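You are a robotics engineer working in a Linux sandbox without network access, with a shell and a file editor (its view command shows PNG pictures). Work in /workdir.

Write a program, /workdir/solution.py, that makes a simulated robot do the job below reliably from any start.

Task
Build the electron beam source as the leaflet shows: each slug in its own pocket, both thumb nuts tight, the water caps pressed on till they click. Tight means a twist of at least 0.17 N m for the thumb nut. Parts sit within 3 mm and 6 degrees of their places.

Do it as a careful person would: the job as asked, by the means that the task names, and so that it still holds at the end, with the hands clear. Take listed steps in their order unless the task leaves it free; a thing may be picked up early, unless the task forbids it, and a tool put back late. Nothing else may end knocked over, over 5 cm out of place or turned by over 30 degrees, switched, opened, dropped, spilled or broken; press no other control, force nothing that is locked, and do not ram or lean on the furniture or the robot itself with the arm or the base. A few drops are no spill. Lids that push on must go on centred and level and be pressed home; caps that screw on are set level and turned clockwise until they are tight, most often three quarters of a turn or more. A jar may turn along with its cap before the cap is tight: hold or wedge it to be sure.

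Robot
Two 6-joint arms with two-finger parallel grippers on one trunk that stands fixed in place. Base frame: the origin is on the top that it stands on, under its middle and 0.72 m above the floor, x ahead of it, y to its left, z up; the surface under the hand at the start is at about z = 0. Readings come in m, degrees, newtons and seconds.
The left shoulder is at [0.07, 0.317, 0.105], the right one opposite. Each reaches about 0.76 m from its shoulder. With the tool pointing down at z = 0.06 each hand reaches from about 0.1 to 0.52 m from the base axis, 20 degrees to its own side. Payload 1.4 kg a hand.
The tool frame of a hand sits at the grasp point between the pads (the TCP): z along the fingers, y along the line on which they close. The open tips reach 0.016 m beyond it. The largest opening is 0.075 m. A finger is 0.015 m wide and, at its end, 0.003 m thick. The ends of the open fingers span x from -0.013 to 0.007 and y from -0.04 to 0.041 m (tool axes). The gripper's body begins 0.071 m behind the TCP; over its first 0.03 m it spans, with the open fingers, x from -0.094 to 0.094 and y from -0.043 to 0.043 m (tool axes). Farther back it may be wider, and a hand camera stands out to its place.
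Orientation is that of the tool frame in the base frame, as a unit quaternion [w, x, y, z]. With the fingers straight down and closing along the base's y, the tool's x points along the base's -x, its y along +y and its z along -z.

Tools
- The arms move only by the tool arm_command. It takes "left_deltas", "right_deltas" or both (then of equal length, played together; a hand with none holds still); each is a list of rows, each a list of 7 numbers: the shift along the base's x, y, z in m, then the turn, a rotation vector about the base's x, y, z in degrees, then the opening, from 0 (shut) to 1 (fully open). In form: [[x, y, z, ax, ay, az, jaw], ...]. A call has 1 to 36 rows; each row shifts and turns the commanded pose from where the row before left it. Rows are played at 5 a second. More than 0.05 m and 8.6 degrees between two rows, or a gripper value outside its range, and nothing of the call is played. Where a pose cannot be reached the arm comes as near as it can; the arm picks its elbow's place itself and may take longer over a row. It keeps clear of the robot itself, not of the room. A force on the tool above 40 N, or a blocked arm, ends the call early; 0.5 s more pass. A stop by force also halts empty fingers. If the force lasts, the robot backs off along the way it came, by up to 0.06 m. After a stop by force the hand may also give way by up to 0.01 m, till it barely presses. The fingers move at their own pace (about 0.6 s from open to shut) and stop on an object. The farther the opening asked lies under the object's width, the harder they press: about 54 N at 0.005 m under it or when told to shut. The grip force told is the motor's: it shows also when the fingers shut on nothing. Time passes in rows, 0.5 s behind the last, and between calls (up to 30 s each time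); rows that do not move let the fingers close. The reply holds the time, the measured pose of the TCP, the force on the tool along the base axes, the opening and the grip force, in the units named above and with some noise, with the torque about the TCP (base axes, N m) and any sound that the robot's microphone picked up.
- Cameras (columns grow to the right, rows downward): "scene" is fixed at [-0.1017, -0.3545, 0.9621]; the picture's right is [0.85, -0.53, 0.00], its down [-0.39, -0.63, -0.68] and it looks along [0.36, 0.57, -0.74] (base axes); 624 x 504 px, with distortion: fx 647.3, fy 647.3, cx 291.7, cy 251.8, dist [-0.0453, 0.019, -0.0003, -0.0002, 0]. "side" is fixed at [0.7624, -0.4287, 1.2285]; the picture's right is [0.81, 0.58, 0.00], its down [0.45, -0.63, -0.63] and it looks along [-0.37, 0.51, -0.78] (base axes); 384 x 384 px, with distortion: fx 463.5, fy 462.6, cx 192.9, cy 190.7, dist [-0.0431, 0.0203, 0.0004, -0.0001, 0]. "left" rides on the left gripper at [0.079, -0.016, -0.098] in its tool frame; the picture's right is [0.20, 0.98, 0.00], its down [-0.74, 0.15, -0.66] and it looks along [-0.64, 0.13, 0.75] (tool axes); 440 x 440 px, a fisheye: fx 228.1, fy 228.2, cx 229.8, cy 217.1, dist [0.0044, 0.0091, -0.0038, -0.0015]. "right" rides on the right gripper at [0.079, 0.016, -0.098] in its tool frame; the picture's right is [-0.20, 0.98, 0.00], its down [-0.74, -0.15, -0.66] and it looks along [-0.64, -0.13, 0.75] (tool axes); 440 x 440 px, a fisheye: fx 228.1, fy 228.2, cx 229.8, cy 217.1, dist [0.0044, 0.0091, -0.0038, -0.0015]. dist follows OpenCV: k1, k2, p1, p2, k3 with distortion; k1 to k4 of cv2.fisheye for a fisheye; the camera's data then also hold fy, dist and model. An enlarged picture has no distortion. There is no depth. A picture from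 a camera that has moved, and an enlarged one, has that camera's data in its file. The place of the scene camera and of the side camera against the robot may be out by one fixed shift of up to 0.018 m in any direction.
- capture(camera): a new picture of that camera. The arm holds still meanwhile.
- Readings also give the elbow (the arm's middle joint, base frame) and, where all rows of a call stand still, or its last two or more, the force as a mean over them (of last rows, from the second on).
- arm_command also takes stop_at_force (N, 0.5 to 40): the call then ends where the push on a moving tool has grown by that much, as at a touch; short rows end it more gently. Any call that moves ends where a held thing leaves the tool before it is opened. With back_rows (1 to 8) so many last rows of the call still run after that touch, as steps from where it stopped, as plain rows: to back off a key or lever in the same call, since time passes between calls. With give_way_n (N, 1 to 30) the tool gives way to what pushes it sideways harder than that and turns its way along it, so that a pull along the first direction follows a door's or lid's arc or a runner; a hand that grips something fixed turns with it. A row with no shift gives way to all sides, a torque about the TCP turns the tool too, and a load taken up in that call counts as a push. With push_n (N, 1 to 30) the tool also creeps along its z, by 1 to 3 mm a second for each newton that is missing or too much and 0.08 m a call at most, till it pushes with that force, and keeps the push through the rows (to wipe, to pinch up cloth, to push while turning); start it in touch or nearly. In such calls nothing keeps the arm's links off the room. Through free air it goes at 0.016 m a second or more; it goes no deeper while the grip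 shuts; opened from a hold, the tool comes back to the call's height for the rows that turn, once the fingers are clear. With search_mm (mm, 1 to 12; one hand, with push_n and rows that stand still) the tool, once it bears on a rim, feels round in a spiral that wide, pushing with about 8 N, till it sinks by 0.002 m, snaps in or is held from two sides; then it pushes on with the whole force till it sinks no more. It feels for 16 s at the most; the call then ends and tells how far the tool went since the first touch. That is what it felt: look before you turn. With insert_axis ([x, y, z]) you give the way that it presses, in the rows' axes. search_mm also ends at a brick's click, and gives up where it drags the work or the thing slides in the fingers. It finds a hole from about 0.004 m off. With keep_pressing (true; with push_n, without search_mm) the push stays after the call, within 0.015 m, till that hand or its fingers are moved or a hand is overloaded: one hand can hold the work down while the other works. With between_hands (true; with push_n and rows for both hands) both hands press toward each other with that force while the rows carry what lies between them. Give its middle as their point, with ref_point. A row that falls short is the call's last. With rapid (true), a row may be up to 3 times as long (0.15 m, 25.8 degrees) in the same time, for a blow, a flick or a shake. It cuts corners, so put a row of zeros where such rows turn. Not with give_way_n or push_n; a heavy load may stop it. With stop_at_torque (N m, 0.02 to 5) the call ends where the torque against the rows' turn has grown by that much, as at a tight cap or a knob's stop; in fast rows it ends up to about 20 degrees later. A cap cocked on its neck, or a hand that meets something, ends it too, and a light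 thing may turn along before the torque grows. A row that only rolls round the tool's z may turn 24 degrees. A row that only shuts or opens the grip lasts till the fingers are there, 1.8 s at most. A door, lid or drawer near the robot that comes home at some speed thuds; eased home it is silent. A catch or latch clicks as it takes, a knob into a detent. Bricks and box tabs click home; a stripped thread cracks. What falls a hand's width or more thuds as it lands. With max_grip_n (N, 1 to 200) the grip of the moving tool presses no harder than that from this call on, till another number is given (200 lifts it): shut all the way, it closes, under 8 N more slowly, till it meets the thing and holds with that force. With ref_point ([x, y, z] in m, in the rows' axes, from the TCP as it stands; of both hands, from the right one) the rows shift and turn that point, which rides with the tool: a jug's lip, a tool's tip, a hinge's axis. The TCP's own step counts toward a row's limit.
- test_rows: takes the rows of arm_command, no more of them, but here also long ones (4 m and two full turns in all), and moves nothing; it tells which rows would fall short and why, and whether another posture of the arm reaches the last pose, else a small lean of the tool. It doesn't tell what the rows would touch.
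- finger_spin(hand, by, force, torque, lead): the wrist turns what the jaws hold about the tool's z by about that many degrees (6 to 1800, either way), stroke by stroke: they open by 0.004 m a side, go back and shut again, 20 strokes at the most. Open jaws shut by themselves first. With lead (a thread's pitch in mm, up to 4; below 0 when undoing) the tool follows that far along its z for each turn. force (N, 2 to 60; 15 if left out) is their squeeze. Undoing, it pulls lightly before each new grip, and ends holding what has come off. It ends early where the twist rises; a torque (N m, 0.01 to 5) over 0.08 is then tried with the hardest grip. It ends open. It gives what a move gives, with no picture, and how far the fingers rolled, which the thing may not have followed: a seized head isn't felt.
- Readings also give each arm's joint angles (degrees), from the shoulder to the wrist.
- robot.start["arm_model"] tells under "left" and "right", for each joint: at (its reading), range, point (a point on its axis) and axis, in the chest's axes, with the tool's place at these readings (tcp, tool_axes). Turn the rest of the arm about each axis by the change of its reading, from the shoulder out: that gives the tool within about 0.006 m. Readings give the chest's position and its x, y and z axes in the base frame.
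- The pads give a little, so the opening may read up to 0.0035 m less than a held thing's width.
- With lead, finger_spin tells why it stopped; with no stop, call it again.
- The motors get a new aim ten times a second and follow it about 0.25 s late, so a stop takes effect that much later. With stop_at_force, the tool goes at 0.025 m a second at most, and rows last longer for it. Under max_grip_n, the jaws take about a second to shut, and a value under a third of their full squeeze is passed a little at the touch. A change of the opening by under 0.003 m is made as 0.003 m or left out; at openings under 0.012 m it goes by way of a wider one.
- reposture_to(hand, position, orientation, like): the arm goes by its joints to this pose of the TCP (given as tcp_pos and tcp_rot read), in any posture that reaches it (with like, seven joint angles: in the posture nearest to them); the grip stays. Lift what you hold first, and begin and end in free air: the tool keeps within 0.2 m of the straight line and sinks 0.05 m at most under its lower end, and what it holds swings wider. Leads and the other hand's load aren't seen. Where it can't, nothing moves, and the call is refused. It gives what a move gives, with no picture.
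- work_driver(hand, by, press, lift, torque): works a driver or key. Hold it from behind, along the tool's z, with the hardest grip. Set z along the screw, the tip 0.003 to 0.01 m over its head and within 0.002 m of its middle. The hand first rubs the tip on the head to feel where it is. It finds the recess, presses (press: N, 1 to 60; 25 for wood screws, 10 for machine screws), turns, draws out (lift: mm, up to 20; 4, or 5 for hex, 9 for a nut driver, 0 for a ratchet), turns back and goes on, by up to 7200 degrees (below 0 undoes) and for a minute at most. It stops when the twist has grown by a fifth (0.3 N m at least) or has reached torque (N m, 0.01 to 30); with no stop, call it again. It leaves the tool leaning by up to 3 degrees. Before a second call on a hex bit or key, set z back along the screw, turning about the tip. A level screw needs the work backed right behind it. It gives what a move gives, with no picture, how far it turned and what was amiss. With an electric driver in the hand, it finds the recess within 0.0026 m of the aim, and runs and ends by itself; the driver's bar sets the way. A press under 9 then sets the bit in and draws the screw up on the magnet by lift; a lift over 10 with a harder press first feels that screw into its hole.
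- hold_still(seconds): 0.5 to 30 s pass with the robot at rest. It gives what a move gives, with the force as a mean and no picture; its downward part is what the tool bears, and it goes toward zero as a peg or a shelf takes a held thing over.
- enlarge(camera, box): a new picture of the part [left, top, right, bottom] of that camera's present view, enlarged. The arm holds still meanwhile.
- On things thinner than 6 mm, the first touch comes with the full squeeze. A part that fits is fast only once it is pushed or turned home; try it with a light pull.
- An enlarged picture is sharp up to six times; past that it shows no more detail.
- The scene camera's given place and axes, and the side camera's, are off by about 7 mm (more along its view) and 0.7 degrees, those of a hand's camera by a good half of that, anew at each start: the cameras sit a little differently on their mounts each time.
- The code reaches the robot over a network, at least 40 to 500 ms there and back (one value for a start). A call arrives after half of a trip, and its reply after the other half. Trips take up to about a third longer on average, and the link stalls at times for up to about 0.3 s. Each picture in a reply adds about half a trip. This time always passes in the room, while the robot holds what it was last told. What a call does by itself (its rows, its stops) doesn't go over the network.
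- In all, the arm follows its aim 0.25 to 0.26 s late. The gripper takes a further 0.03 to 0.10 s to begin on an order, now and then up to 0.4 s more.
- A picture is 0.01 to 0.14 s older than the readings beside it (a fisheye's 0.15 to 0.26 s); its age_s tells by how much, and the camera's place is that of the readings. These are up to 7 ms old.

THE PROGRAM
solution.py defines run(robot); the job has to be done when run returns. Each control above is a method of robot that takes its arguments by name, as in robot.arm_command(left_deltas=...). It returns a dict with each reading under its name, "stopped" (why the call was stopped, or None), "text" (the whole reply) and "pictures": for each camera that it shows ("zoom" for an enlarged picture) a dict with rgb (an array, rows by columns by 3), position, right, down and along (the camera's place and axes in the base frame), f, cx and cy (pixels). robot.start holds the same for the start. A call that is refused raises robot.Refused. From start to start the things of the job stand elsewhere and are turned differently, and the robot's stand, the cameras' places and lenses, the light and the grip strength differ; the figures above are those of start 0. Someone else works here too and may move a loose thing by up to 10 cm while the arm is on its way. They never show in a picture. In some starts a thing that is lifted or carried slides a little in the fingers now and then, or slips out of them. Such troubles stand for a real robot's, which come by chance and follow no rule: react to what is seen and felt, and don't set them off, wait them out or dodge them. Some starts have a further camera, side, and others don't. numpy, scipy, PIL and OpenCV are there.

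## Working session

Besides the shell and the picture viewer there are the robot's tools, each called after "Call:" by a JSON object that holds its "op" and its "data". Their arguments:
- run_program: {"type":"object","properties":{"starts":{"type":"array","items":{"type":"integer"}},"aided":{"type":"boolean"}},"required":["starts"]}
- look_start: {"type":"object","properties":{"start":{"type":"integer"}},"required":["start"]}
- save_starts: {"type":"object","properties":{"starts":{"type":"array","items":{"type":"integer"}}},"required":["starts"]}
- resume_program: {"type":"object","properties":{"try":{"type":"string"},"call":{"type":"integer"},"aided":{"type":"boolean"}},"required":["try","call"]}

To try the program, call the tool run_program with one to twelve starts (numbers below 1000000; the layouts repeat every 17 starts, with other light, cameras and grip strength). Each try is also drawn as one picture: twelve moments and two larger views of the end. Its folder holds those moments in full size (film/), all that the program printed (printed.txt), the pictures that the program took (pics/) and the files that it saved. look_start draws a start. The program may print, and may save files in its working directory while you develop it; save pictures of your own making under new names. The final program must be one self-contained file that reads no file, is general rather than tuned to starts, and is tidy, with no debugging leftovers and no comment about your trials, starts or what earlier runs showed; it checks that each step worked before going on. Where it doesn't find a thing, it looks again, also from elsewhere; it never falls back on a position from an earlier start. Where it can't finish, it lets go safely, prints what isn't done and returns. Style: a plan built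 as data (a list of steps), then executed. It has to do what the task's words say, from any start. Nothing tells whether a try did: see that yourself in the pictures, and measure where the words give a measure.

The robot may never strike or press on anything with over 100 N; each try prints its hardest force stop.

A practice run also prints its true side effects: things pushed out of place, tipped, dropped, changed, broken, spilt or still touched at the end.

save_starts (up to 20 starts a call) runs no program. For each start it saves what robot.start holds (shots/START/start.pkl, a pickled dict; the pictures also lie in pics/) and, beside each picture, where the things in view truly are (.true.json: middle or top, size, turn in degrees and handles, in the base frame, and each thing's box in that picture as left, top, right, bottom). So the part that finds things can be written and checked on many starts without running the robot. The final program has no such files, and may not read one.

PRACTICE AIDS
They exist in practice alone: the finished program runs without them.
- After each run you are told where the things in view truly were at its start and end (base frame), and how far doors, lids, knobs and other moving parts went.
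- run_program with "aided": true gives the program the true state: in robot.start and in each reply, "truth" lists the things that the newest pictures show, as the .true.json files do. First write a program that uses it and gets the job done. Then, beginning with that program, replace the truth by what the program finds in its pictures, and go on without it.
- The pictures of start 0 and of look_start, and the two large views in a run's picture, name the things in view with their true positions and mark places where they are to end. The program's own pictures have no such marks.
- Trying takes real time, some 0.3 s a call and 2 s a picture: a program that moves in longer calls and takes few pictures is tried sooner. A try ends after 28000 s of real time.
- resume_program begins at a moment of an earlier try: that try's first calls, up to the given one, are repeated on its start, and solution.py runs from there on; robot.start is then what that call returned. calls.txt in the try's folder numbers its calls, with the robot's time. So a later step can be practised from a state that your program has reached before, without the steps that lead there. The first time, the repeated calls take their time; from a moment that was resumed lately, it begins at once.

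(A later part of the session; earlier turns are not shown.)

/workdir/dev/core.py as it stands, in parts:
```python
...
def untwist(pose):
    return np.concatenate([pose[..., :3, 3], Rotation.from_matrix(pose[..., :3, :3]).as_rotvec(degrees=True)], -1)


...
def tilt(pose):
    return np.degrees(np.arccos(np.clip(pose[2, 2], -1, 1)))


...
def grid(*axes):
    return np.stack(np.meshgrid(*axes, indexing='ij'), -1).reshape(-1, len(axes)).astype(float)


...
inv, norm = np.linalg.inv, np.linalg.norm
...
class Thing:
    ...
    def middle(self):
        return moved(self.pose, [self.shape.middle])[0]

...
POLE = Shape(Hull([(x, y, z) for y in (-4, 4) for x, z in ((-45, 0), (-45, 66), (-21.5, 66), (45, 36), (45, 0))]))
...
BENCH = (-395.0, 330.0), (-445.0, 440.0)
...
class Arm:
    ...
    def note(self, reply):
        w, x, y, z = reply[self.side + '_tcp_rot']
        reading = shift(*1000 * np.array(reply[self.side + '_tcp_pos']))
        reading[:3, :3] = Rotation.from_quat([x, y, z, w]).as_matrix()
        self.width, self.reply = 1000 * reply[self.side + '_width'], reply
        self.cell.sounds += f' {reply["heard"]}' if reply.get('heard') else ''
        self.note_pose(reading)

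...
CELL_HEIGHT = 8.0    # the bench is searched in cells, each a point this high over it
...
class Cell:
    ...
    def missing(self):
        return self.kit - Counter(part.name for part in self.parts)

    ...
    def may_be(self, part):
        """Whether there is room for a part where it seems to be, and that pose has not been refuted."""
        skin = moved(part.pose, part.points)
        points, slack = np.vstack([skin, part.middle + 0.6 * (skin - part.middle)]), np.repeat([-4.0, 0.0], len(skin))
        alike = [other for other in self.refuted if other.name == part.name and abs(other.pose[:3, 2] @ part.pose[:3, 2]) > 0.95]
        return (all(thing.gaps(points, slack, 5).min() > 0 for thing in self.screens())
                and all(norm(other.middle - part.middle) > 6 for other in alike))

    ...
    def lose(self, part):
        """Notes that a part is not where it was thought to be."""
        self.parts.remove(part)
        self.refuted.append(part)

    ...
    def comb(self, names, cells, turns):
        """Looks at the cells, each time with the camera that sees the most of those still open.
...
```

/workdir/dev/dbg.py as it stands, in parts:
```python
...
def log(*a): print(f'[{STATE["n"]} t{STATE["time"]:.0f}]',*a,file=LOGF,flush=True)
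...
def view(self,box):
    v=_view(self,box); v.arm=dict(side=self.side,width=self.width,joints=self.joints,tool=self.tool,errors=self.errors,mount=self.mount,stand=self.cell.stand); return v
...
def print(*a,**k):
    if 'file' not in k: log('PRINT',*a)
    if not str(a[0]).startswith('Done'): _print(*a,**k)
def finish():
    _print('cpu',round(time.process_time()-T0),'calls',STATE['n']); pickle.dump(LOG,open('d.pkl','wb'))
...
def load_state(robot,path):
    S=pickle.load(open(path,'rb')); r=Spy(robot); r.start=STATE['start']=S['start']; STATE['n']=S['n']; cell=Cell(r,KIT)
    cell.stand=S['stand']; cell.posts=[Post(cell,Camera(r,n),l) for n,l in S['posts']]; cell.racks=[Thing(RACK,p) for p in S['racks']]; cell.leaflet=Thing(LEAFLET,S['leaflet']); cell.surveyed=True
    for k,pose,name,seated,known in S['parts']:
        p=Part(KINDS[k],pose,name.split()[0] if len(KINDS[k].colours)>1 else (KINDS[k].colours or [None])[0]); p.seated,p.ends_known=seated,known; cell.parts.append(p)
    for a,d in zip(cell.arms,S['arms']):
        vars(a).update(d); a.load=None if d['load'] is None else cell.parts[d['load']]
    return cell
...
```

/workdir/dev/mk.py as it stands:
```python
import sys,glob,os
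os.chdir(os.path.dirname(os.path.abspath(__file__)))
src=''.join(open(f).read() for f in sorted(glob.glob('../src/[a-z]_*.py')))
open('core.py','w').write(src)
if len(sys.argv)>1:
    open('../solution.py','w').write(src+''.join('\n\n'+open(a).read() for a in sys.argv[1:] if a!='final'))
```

```bash
cd /workdir; cat src/f_route.py src/g_skills.py
```

```text
# ----------------------------------------------------------------------------------------- routes

Leg = namedtuple('Leg', 'cost part arm hold start end final')
LEAN = 14.0         # a part that is being turned over may be let go leaning by this much
HOPELESS = 240.0    # a grip that costs more is not tried


def from_above(place, tips, spins, pitches):
    """Poses of the tool over a place, pitched either way, with the fingertips so high."""
    spins, pitches = grid(spins, np.unique(np.outer([1, -1], pitches))).T
    heights = tips + 5 * np.cos(np.radians(pitches)) + 6 * np.abs(np.sin(np.radians(pitches)))
    return shift(*place[:2], heights) @ rot('z', spins) @ rot('y', pitches) @ DOWN @ shift(z=-11)


@lru_cache(maxsize=None)
def holds(kind):
    """Poses of the tool in the frame of a part that it holds."""
    poses = [from_above([kind.grip_x, 0], kind.tips, kind.spins, [0, 10, 20, 30, 38, 45])]
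    if not kind.repeat:    # a round part may lie on its side or stand on its head
        pitches = np.outer([1, -1], [52, 58, 68, 79, 90, 102, 115, 127]).ravel()
        poses.append(shift(z=kind.shape.middle[2] + 1) @ rot('y', pitches) @ DOWN @ shift(z=-12.8))
        poses.append(inv(kind.falls()[1]) @ from_above([0, 0], max(kind.shape.high[2] - 16, 1.5), (0,), [38, 45]))
    else:
        for lying in kind.falls()[1:]:
            spot = moved(lying, [(kind.lying_grip_x, 0, kind.shape.middle[2])])[0]
            poses.append(inv(lying) @ from_above(spot, max(2 * spot[2] - 11, 1.2), (0, 180), [0, 15, 30, 35, 40]))
    return np.vstack(poses)


def twins(kind, pose):
    """The poses in which a part looks the same as in this one."""
    return pose @ rot('z', np.arange(0, 360, kind.repeat or 15))


def rate(arm, part, poses, grips, lift=None, steepest=None):
    """For each grip: the cost of taking a part at the best of the poses, and that pose.

    With a lift, it is the cost of leaving the part there, coming from so high.
    """
    tools, taking = poses[:, None] @ grips, lift is None
    steepest = steepest or (61 if Thing(part.shape, poses[0]).middle[2] > 30 else 50)
    lifts = arm.headroom(tools) if taking else lift
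    low, high = arm.joints_for(tools), arm.joints_for(arm.raised(tools, lifts))
    room, slant = np.minimum(arm.leeway(low), arm.leeway(high)), np.degrees(np.arccos(-tools[..., 2, 2].clip(-1, 1)))
    lean = np.degrees(np.arccos(poses[:, 2, 2].clip(-1, 1)))[:, None]
    costs = np.where((room > 1.5) & (slant < steepest) & (np.abs(tools[..., 2, 1]) < 0.25),
                     0.15 * slant + (slant - 39).clip(0) * (tools[..., 2, 3] < 35) + 50 * np.abs(tools[..., 2, 1])
                     + (10 - room).clip(0) + 20 * (room < 2.5) + np.abs(low[..., 4:]).sum(-1) / 60
                     + (low[..., 2] - 130).clip(0) / 2 + lean - lean.min() + 15 * taking * (lifts < LIFT), np.inf)
    for who, tool in arm.cell.shunned:
        near, askew = norm((tools - tool)[..., :3, 3], axis=-1) < 15, norm((tools - tool)[..., :3, :3], axis=(-1, -2))
        costs += (who is arm) * near * (6 * (askew < 0.5) + 12 * (askew < 0.15))
    things, spans = arm.cell.obstacles(arm, part, parked=True), np.array([part.kind.span(grip) for grip in grips])
    for joints, wider, swell, least, penalty, growth in (
            (low, 6, 1.1, 0.3, 40, 12), (high, 6, 1.0, 4.0, 20, 6), (low, 18 if taking else 8, 1.5, -0.4, 8, 0.3)):
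        for span in set(spans):
            left = (costs < HOPELESS) & (spans == span)
            if left.any():
                short = least - arm.clearance(joints[left], things, span + wider, swell=swell, cap=6)
                costs[left] += (short > 0) * (penalty + growth * short ** 2)
    return np.where(costs < HOPELESS, costs, np.inf).min(0), poses[costs.argmin(0)]


def berths(cell, part):
    """Poses in which a part can be left on free bench, within easy reach of either arm or of both."""
    spots = grid(np.arange(BENCH[0][0] + 40, BENCH[0][1], 15), np.arange(BENCH[1][0] + 30, BENCH[1][1] - 30, 15), [6])
    radii, things = np.full(len(spots), norm(part.shape.high - part.shape.middle)), cell.obstacles(cell.arms[0], part)[:-1]
    room = np.min([thing.gaps(spots, radii, 60) for thing in things + [Thing(PEDESTAL_ZONE, cell.arms[0].foot())]], axis=0)
    local = [moved(inv(arm.foot()), spots) for arm in cell.arms]
    strain = [np.abs(norm(points[:, :2], axis=1) - 320) + (60 - points[:, 0]).clip(0) for points in local]
    chosen = {k for effort in (*strain, np.maximum(*strain))
              for k in best_cells(np.where(room > 15, room - 0.4 * effort, -np.inf), spots, 90, 3)}
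    ways = [rot('z', turn) for turn in range(0, part.kind.repeat or 1, 30)]
    ups = twins(part.kind, part.pose)[:, 2, :3]
    for rest in part.kind.falls() if tilt(part.pose) > 30 else []:
        if (ups @ rest[2, :3]).max() > -0.5 if part.kind.repeat else tilt(rest) < 135:
            ways += [rot('z', turn) @ rest for turn in range(0, 360, 30 if part.kind.repeat else 45)]
    return [shift(*spots[k, :2]) @ way for k in sorted(chosen) for way in ways]


def landings(part, berth):
    """The poses in which the part may be let go so that it comes to rest at the berth."""
    poses = twins(part.kind, berth)
    if part.kind.repeat or tilt(part.pose) < tilt(berth) + 30:
        return poses
    lean = LEAN + 90 - part.kind.lies
    return np.vstack([poses] + [part.kind.grounded(poses @ rot('y', way * lean)) for way in (1, -1)])


def shortest_way(lengths):
    """Nodes from 0 to 1; empty if they are not joined."""
    _, before = dijkstra(lengths.T, indices=1, return_predecessors=True)
    way = [0]
    while before[way[-1]] >= 0:
        way.append(int(before[way[-1]]))
    return way if way[-1] == 1 else []


def first_leg(cell, part, step, relay):
    """The first leg of the best route to the step's seat: straight there, or by way of berths.

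    A part that is in a hand already sets out in the grip that it has.
    """
    stops = berths(cell, part) if relay else []
    holder = next((arm for arm in cell.arms if arm.load is part), None)
    grips = np.vstack([[inv(holder.held)], holds(part.kind)]) if holder else holds(part.kind)
    takes, gives = np.full((2, 2, len(stops) + 2, len(grips)), np.inf)
    starts, ends = np.zeros((2, *takes.shape, 4, 4))
    for a, arm in enumerate(cell.arms):
        if not holder:
            takes[a, 0], starts[a, 0] = rate(arm, part, twins(part.kind, part.pose), grips)
        takes[a, 0, 0] = 0 if arm is holder else takes[a, 0, 0]
        gives[a, 1], ends[a, 1] = rate(arm, part, twins(part.kind, step.seat), grips, step.lift, step.slant)
        for k, berth in enumerate(stops, 2):
            takes[a, k], starts[a, k] = rate(arm, part, twins(part.kind, berth), grips)
            gives[a, k], ends[a, k] = rate(arm, part, landings(part, berth), grips, LIFT)
    legs = (takes[:, :, None] + gives[:, None] + 15).transpose(1, 2, 0, 3)
    way = shortest_way(legs.min((2, 3)))
    if not way:
        return None
    a, h = np.unravel_index(legs[0, way[1]].argmin(), legs.shape[2:])
    return Leg(sum(legs[i, j].min() for i, j in zip(way, way[1:])), part, cell.arms[a], grips[h],
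               starts[a, 0, h], ends[a, way[1], h], way[1] == 1)


def choose_leg(cell, parts, step):
    for relay in (False, True):
        legs = [leg for leg in (first_leg(cell, part, step, relay) for part in parts) if leg]
        if legs and (relay or min(leg.cost for leg in legs) < 48):
            return min(legs, key=lambda leg: leg.cost)
    raise Impasse(f'no way is found to bring the {step.part} to its place')


# ----------------------------------------------------------------------------------------- skills

def widest_opening(arm, part, tool, wider):
    """The first of the openings at which the fingers stay clear of the part's neighbours."""
    joints, things = arm.joints_for(tool)[None], arm.cell.obstacles(arm, part)
    widths = part.kind.span(inv(part.pose) @ tool) + np.array(wider)
    gaps = np.nan_to_num([arm.clearance(joints, things, width, cap=6)[0] for width in widths])
    return next(width for width, gap in zip(widths, gaps) if gap > min(1.5, max(gaps) - 0.2))


def take(leg):
    """Looks at the part from close by, grips it and lifts it."""
    arm, part, cell = leg.arm, leg.part, leg.arm.cell
    arm.jaw, lift = part.kind.span(leg.hold) + 30, float(arm.headroom(leg.start @ leg.hold))
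    arm.travel(arm.joints_for(arm.raised(leg.start @ leg.hold, lift)))
    part.pose = leg.start
    cell.confirm(arm, part)
    if norm(part.pose[:2, 3] - leg.start[:2, 3]) > 10:
        raise Trouble(f'the {part.name} has been moved')
    arm.jaw = widest_opening(arm, part, part.pose @ leg.hold, (22, 18, 14, 10, 8, 6))
    above = (part.corners[:, 2].max() - (part.pose @ leg.hold)[2, 3] + FINGERTIP + 5).clip(10, min(lift, 30))
    arm.insist(arm.reach(arm.raised(part.pose @ leg.hold, above), rest=2))
    cell.confirm(arm, part)
    grip = part.pose @ leg.hold
    arm.settle(arm.raised(grip, above), 0.8)
    arm.insist(arm.reach(grip, 5.0, stop_at_force=14))
    arm.settle(grip, 0.6)
    arm.set_jaw(0)
    if not arm.spans(part.kind.span(leg.hold)):
        if arm.width < 3:
            cell.lose(part)
        raise Trouble(f'the fingers close to {arm.width:.0f} mm, so they do not have the {part.name}')
    arm.load, arm.held, part.seated = part, inv(arm.tool) @ part.pose, False
    arm.held[1, 3] = inv(leg.hold)[1, 3]
    arm.insist(arm.rise(lift, 12))


def measure(part, view, guesses):
    """Fits a part from guesses of pose, prior and tries, and tells whether it shows.

    The first guess is the one to be expected, so it needs less proof.
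    """
    options = []
    for start, prior, tries in guesses:
        found = fit(part.shape, start, prior, view, part, tries)
        options.append((found.merit() - 0.08 * bool(options), found.pose))
        if found.merit() > 0.73:
            break
    merit, pose = max(options, key=lambda option: option[0])
    part.pose = pose if merit > 0.45 else part.pose
    return merit > 0.45


def inspect_load(arm):
    """Measures how the part sits in the fingers, and tells whether it shows there."""
    part, axes = arm.load, np.kron(np.eye(2), arm.held[:3, :3])
    view = arm.look_at(moved(arm.tool @ arm.held, part.shape.corners), 14)
    spin = 5 if part.shape is CROSS else 1.5
    shows = measure(part, view, [(part.pose, axes.T @ spread(doubt, 0.4, doubt, 0.7, 3 * doubt, spin) @ axes, 1 + doubt)
                                 for doubt in (1, 3, 6)])
    arm.held = inv(arm.tool) @ part.pose
    return shows


def line_up(arm, pose, sight):
    """Brings the held part to a pose in free air."""
    if sight:
        arm.look_at_plate()
    before = arm.held
    if not inspect_load(arm):
        raise Trouble(f'the {arm.load.name} does not show in the fingers')
    slip = step_between(before, arm.held)
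    if norm(slip[:3]) > 7 or norm(slip[3:]) > 9:
        raise Trouble(f'the {arm.load.name} has slid in the fingers')
    arm.settle(pose @ inv(arm.held))


def gap_under(arm, pose):
    return (arm.tool @ arm.held)[2, 3] - pose[2, 3]


def lower(arm, pose):
    """Lowers the held part toward a pose till it bears; tells how far above that it came to rest.

    The joints' friction can pass for a touch, so it goes on for as long as the part gets lower.
    """
    gaps = [np.inf]
    while len(gaps) < 6:
        arrived = arm.reach(shift(z=-3) @ pose @ inv(arm.held), 4.0, rest=2, stop_at_force=8)
        arm.mind_load()
        gaps.append(gap_under(arm, pose))
        if arrived or gaps[-1] < 1.5 or gaps[-1] > gaps[-2] - 1:
            break
    return gaps[-1]


def feel_in(arm, pose):
    """Feels round for the hole with a part that bears on a rim, and pushes it in."""
    arm.send([], 5, push_n=10, search_mm=4, insert_axis=[0, 0, -1])
    arm.aim = arm.reading
    arm.mind_load()
    return gap_under(arm, pose)


def let_go(arm, lift):
    """Opens the fingers round the part and draws the hand up."""
    part = arm.load
    part.pose = arm.tool @ arm.held
    arm.slide(step_between(arm.aim, arm.reading) * [0, 0, 1, 0, 0, 0], rest=0)
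    arm.load = None
    arm.set_jaw(widest_opening(arm, part, arm.tool, (10, 8, 6)))
    arm.insist(arm.rise(lift))


def set_down(arm, pose):
    """Leaves the held part on the bench."""
    part = arm.load
    arm.travel(arm.joints_for(shift(z=LIFT) @ pose @ inv(arm.held)))
    line_up(arm, shift(z=8) @ pose, sight=False)
    lower(arm, shift(z=-1) @ pose)
    let_go(arm, LIFT)
    part.pose = part.kind.settled(pose)
    arm.cell.confirm(arm, part)


def put_aside(arm):
    """Leaves the held part on the bench, going by touch alone."""
    part, grip = arm.load, inv(arm.held)
    options = [rate(arm, part, landings(part, berth), grip[None], LIFT) for berth in berths(arm.cell, part)]
    pose = min(options, key=lambda option: option[0][0])[1][0]
    arm.travel(arm.joints_for(shift(z=LIFT) @ pose @ grip))
    lower(arm, shift(z=-1) @ pose)
    let_go(arm, LIFT)
    arm.cell.lose(part)


def near_seat(part, step, within):
    return part.name == step.part and norm(part.middle[:2] - step.seat[:2, 3]) < within


def look_in_nests(cell, step):
    """Takes up a part again that was lost over its seat or its rack, if it has come to rest in there."""
    for lost in [part for part in cell.refuted[-1:] if part.name == step.part]:
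        slots = [rack.pose @ slot for rack in cell.racks for slot in RACK_SLOTS if lost.shape is POLE]
        for nest in [step.seat] + slots:
            part = Part(lost.kind, nest, lost.colour)
            if norm(part.middle[:2] - lost.middle[:2]) < 30 and locate(cell.go_close(part), part, nest):
                return cell.parts.append(part)


def candidates(cell, step):
    """The parts that would do for a step; one that is in a hand or amiss in the seat comes first."""
    held = [arm.load for arm in cell.arms if arm.load]
    if not held and step.part in cell.missing():
        look_in_nests(cell, step)
        cell.search([step.part])
    loose = [part for part in cell.parts if part.name == step.part and not part.seated]
    parts = held or [part for part in loose if near_seat(part, step, 12)] or loose
    if not parts:
        for other in [part for part in cell.parts if step.part.endswith(part.kind.name) and not part.seated]:
            cell.confirm(cell.go_close(other), other)    # its colour may have been misjudged
        raise Impasse(f'no {step.part} is found')
    for part in parts:
        if not part.ends_known:
            cell.tell_ends(part)
    return parts


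def fetch(cell, step):
    """Gets a part into a hand that can bring it to the step's seat, by way of berths if need be."""
    for _ in range(5):
        leg = choose_leg(cell, candidates(cell, step), step)
        if not leg.arm.load:
            cell.attempt = cell.call(leg.arm), leg.start @ leg.hold
            take(leg)
        cell.attempt = leg.arm, leg.end @ leg.hold
        if leg.final:
            return leg.arm, leg.part, leg.end
        set_down(leg.arm, leg.end)
    raise Trouble(f'the {step.part} gets no nearer to its place')


def insert(arm, step, seat):
    """Lines the held part up just over where it can first touch, and lowers it in."""
    arm.travel(arm.joints_for(shift(z=step.lift) @ seat @ inv(arm.held)))
    for height in (step.depth + 4, step.depth + 2):
        line_up(arm, shift(z=height) @ seat, sight=True)
    gap = lower(arm, seat)
    if gap > step.proud + 2.5:
        gap = feel_in(arm, seat)
    if not -6 < gap < step.proud + 2.5:
        raise Trouble(f'the {arm.load.name} stops at {gap:+.0f} mm from its seat')


def locate(arm, part, seat):
    """Measures how a part sits at its seat, and tells whether it shows there."""
    part.pose = seat
    arm.look_at_plate()
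    view = arm.look_at(moved(seat, part.shape.corners * [1, 1, 1.3]), 14)
    starts = [(seat, 1), (seat, 3)] + [(seat @ lean, 2) for lean in SLOT_LEANS if part.shape is POLE]
    return measure(part, view, [(start, doubt ** 2 * spread_at(start, 1.2, 2, 2, 2), 1 + doubt) for start, doubt in starts])


def misfit(part, seat):
    """How far a part is from its seat, in mm and in degrees."""
    turn = untwist(inv(seat) @ part.pose)[3:]
    return norm(part.middle - moved(seat, [part.shape.middle])[0]), norm(turn if part.kind.repeat else turn[:2])


def verify(arm, part, seat):
    """Checks that a part sits at its seat; if it seems not to, it is looked at again from elsewhere."""
    for again in (False, True):
        shows = locate(arm.cell.go_close(part) if again else arm, part, seat)
        off, askew = misfit(part, seat)
        part.seated = shows and off < 2.4 and askew < 4.7
        if part.seated:
            part.pose = seat
            return
    if not shows:
        arm.cell.lose(part)
        raise Trouble(f'the {part.name} does not show at its place')
    raise Trouble(f'the {part.name} sits {off:.0f} mm and {askew:.0f} degrees off')


def place(cell, step):
    """Puts a part in its place."""
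    arm, part, seat = fetch(cell, step)
    insert(arm, step, seat)
    let_go(arm, step.lift)
    verify(arm, part, seat)


def press_on(cell, step):
    """Sets a cap on its nipple and pushes harder, bit by bit, till it clicks."""
    arm, part, seat = fetch(cell, step)
    cell.sounds = ''
    insert(arm, step, seat)
    for _ in range(14):
        if 'snap' in cell.sounds or arm.push > 33 or gap_under(arm, seat) < -7.5 or not arm.slide(np.r_[0, 0, -2.5, 0, 0, 0], rest=2):
            break
    let_go(arm, step.lift)
    if 'snap' not in cell.sounds:
        part.pose = seat
        raise Trouble(f'the {part.name} does not click')
    verify(arm, part, seat)


def nut_grips(seat, turns, heights):
    """Poses of the tool over a nut, turned clockwise by the turns."""
    return shift(z=5 + FINGERTIP + heights) @ seat @ rot('z', -turns) @ DOWN


def free_stroke(arm, part, seat):
    """The turns, in steps of a row, through which a hand can swing round a nut."""
    turns = np.arange(-360, 361, 12)
    joints = arm.joints_for(nut_grips(seat, turns, 0))
    free = (arm.leeway(joints) > 4) & (arm.leeway(arm.joints_for(nut_grips(seat, turns, 30))) > 2)
    if free.any():
        free[free] = arm.clearance(joints[free], arm.cell.obstacles(arm, part, True), 40, swell=1.1, cap=6) > 0.5
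    return max((run[free[np.searchsorted(turns, run)]] for run in np.split(turns, np.flatnonzero(np.diff(free)) + 1)), key=len)[:19]


def pull_tight(arm, grips, idle):
    """Turns on step by step, and tells whether the twist has got well over what is asked."""
    readings, twists, k = arm.reading_for(grips), [0.0], 0
    while k + 3 < len(readings):
        stride = 1 if max(twists[-3:]) > 0.6 * TIGHT else 3
        arm.slide(step_between(readings[k], readings[k + stride]), rest=2)
        twists.append(arm.torque - idle)
        k += stride
        if min(twists[-2:]) > 1.8 * TIGHT or twists[-1] > 2.4 * TIGHT or (np.array(twists) > 1.45 * TIGHT).sum() > 5:
            return True
    return False


def tighten(cell, step):
    """Runs a nut down its stud stroke by stroke, feeling for the twist near the end, and pulls it tight."""
    seat = step.seat
    part = min(cell.parts, key=lambda part: norm(part.pose[:3, 3] - seat[:3, 3]) + 1000 * (part.name != step.part))
    arm, stroke = max(((arm, free_stroke(arm, part, seat)) for arm in cell.arms), key=lambda pair: len(pair[1]))
    if len(stroke) < 5:
        raise Trouble('there is no room to turn the nut')
    cell.call(arm).jaw = part.kind.width + 12
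    arm.travel(arm.joints_for(nut_grips(seat, stroke[0], 30)))
    if not locate(arm, part, part.pose) or norm(part.pose[:2, 3] - seat[:2, 3]) > 4:
        raise Trouble('the nut does not show on its stud')
    height, torques = part.pose[2, 3] - seat[2, 3], [0.05]
    arm.settle(nut_grips(seat, stroke[0], 20), 0.8)
    arm.insist(arm.reach(nut_grips(seat, stroke[0], max(height, 0)), 5.0, stop_at_force=14))

    def turned():
        return stroke.mean() + heading((inv(nut_grips(seat, stroke.mean(), 0)) @ arm.tool)[:, 0])

    while height > -3:
        part.pose = shift(z=max(height, 0)) @ seat
        arm.settle(nut_grips(part.pose, stroke[0], 0), 1.0)
        arm.set_jaw(0)
        if not arm.spans(part.kind.width):
            raise Trouble(f'the fingers close to {arm.width:.0f} mm, so they do not have the nut')
        if height > 1.3 and torques[-1] < np.median(torques) + 0.7 * TIGHT:
            arm.trace(nut_grips(part.pose, stroke, -THREAD * (stroke - stroke[0]) / 360)[:-1])
            torques.append(arm.torque)
        elif pull_tight(arm, nut_grips(part.pose, np.arange(turned(), stroke[-1], 3.0), 0), np.median(torques[:6])):
            break
        height -= THREAD * (turned() - stroke[0]) / 360
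        arm.set_jaw(part.kind.width + 12)
        back = np.linspace(turned(), stroke[0], 2 + int(abs(turned() - stroke[0]) / 18))
        arm.insist(arm.trace(nut_grips(seat, back, max(height, 0))))
    else:
        raise Trouble('the nut does not get tight')
    arm.set_jaw(part.kind.width + 12)
    arm.insist(arm.rise(25))
    verify(arm, part, seat)
```

```bash
cd /workdir/dev; cat > x16.py <<'E'
VIEWS=[]
_ex=examine
def examine(view,kind,start):
    s,p=_ex(view,kind,start)
    if p is not None and s>0.4: log('EX',sys._getframe(1).f_code.co_name,round(s,2),p.middle,round(tilt(p.pose)),'may',CELL[0].may_be(p))
    return s,p
_si=sightings
def sightings(view,kinds,cells,disturbed):
    VIEWS.append(dict(rgb=view.rgb,f=view.f,cx=view.centre[0]+.4,cy=view.centre[1]+.4,camera=view.camera,cells=cells,n=STATE['n'])); return _si(view,kinds,cells,disturbed)
CELL=[]
def run(robot):
    now=robot.start
    cell=load_state(robot,'/workdir/runs/046_start165/state_375.pkl'); CELL.append(cell)
    for a in cell.arms: a.note(now); a.aim=a.reading; a.jaw=a.width; a.parking=a.joints
    p=[p for p in cell.parts if p.shape is POLE and not p.seated][0]; cell.lose(p)
    print('rack',untwist(cell.racks[0].pose),cell.racks[0].pose[:3,3],'stand',cell.stand[:3,3])
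    cells = grid(np.arange(*BENCH[0], 10), np.arange(*BENCH[1], 10), [CELL_HEIGHT]); cells=cells[norm(cells[:,:2]-p.middle[:2],axis=1)<140]
    cell.comb(['pole piece'],cells,6); print(dict(cell.missing()))
    pickle.dump(VIEWS,open('views.pkl','wb')); finish()
E
python mk.py dbg.py x16.py
```

```text
(no output)
```

Call:
{"op": "resume_program", "data": {"try": "045_start165", "call": 908}}

```text
start 165: the program ran to its end; ended at 1691 s after 14 calls; force stops 0; side effects: none; picture: runs/047_start165/film.png
truly, at the start (base frame, m): crucible liner middle [0.142, 0.105, 0.009], turned -169.0 degrees; copper slug middle [0.535, 0.235, 0.012], turned 72.0 degrees; crucible liner middle [0.261, 0.122, 0.009], turned -126.0 degrees; alumina slug middle [0.282, 0.24, 0.012], turned 97.0 degrees; crucible liner middle [0.163, -0.031, 0.009], turned 2.0 degrees; nitride slug middle [0.224, 0.331, 0.012], turned 80.0 degrees; crucible liner middle [0.228, 0.227, 0.009], turned -21.0 degrees; chromia slug middle [0.236, 0.041, 0.012], turned -103.0 degrees; divider cross middle [0.421, 0.159, 0.026], turned -86.0 degrees; pole piece middle [0.455, -0.255, 0.038], turned -90.0 degrees; pole piece middle [0.455, -0.325, 0.038], turned 90.0 degrees; ceramic insulator middle [0.232, -0.2, 0.009], turned 58.0 degrees; ceramic insulator middle [0.181, -0.393, 0.009], turned -7.0 degrees; emitter block middle [0.127, -0.477, 0.007], turned 159.0 degrees; thumb nut middle [0.178, -0.147, 0.007], turned 178.0 degrees; thumb nut middle [0.363, -0.47, 0.007], turned -121.0 degrees
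truly, at the end (base frame, m): crucible liner middle [0.384, -0.1, 0.052], turned 160.0 degrees; copper slug middle [0.335, -0.049, 0.059], turned 34.0 degrees; crucible liner middle [0.335, -0.1, 0.052], turned -161.0 degrees; alumina slug middle [0.334, -0.1, 0.059], turned 152.0 degrees; crucible liner middle [0.385, -0.05, 0.052], turned -142.0 degrees; nitride slug middle [0.384, -0.1, 0.059], turned -31.0 degrees; crucible liner middle [0.334, -0.05, 0.051], turned 178.0 degrees; chromia slug middle [0.384, -0.051, 0.059], turned -141.0 degrees; divider cross middle [0.36, -0.076, 0.068], turned -90.0 degrees; pole piece middle [0.36, 0.01, 0.045], turned -91.0 degrees; pole piece middle [0.349, -0.348, 0.004], turned -106.0 degrees; ceramic insulator middle [0.232, -0.2, 0.009], turned 58.0 degrees; ceramic insulator middle [0.181, -0.393, 0.009], turned -7.0 degrees; emitter block middle [0.127, -0.477, 0.007], turned 159.0 degrees; thumb nut middle [0.178, -0.147, 0.007], turned 178.0 degrees; thumb nut middle [0.363, -0.47, 0.007], turned -121.0 degrees
rack [ 109.9 -215.     0.     0.     0.    -0. ] [ 109.9 -215.     0. ] stand [-340.    54.8    0. ]
{'pole piece': 1}
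cpu 8 calls 389
```

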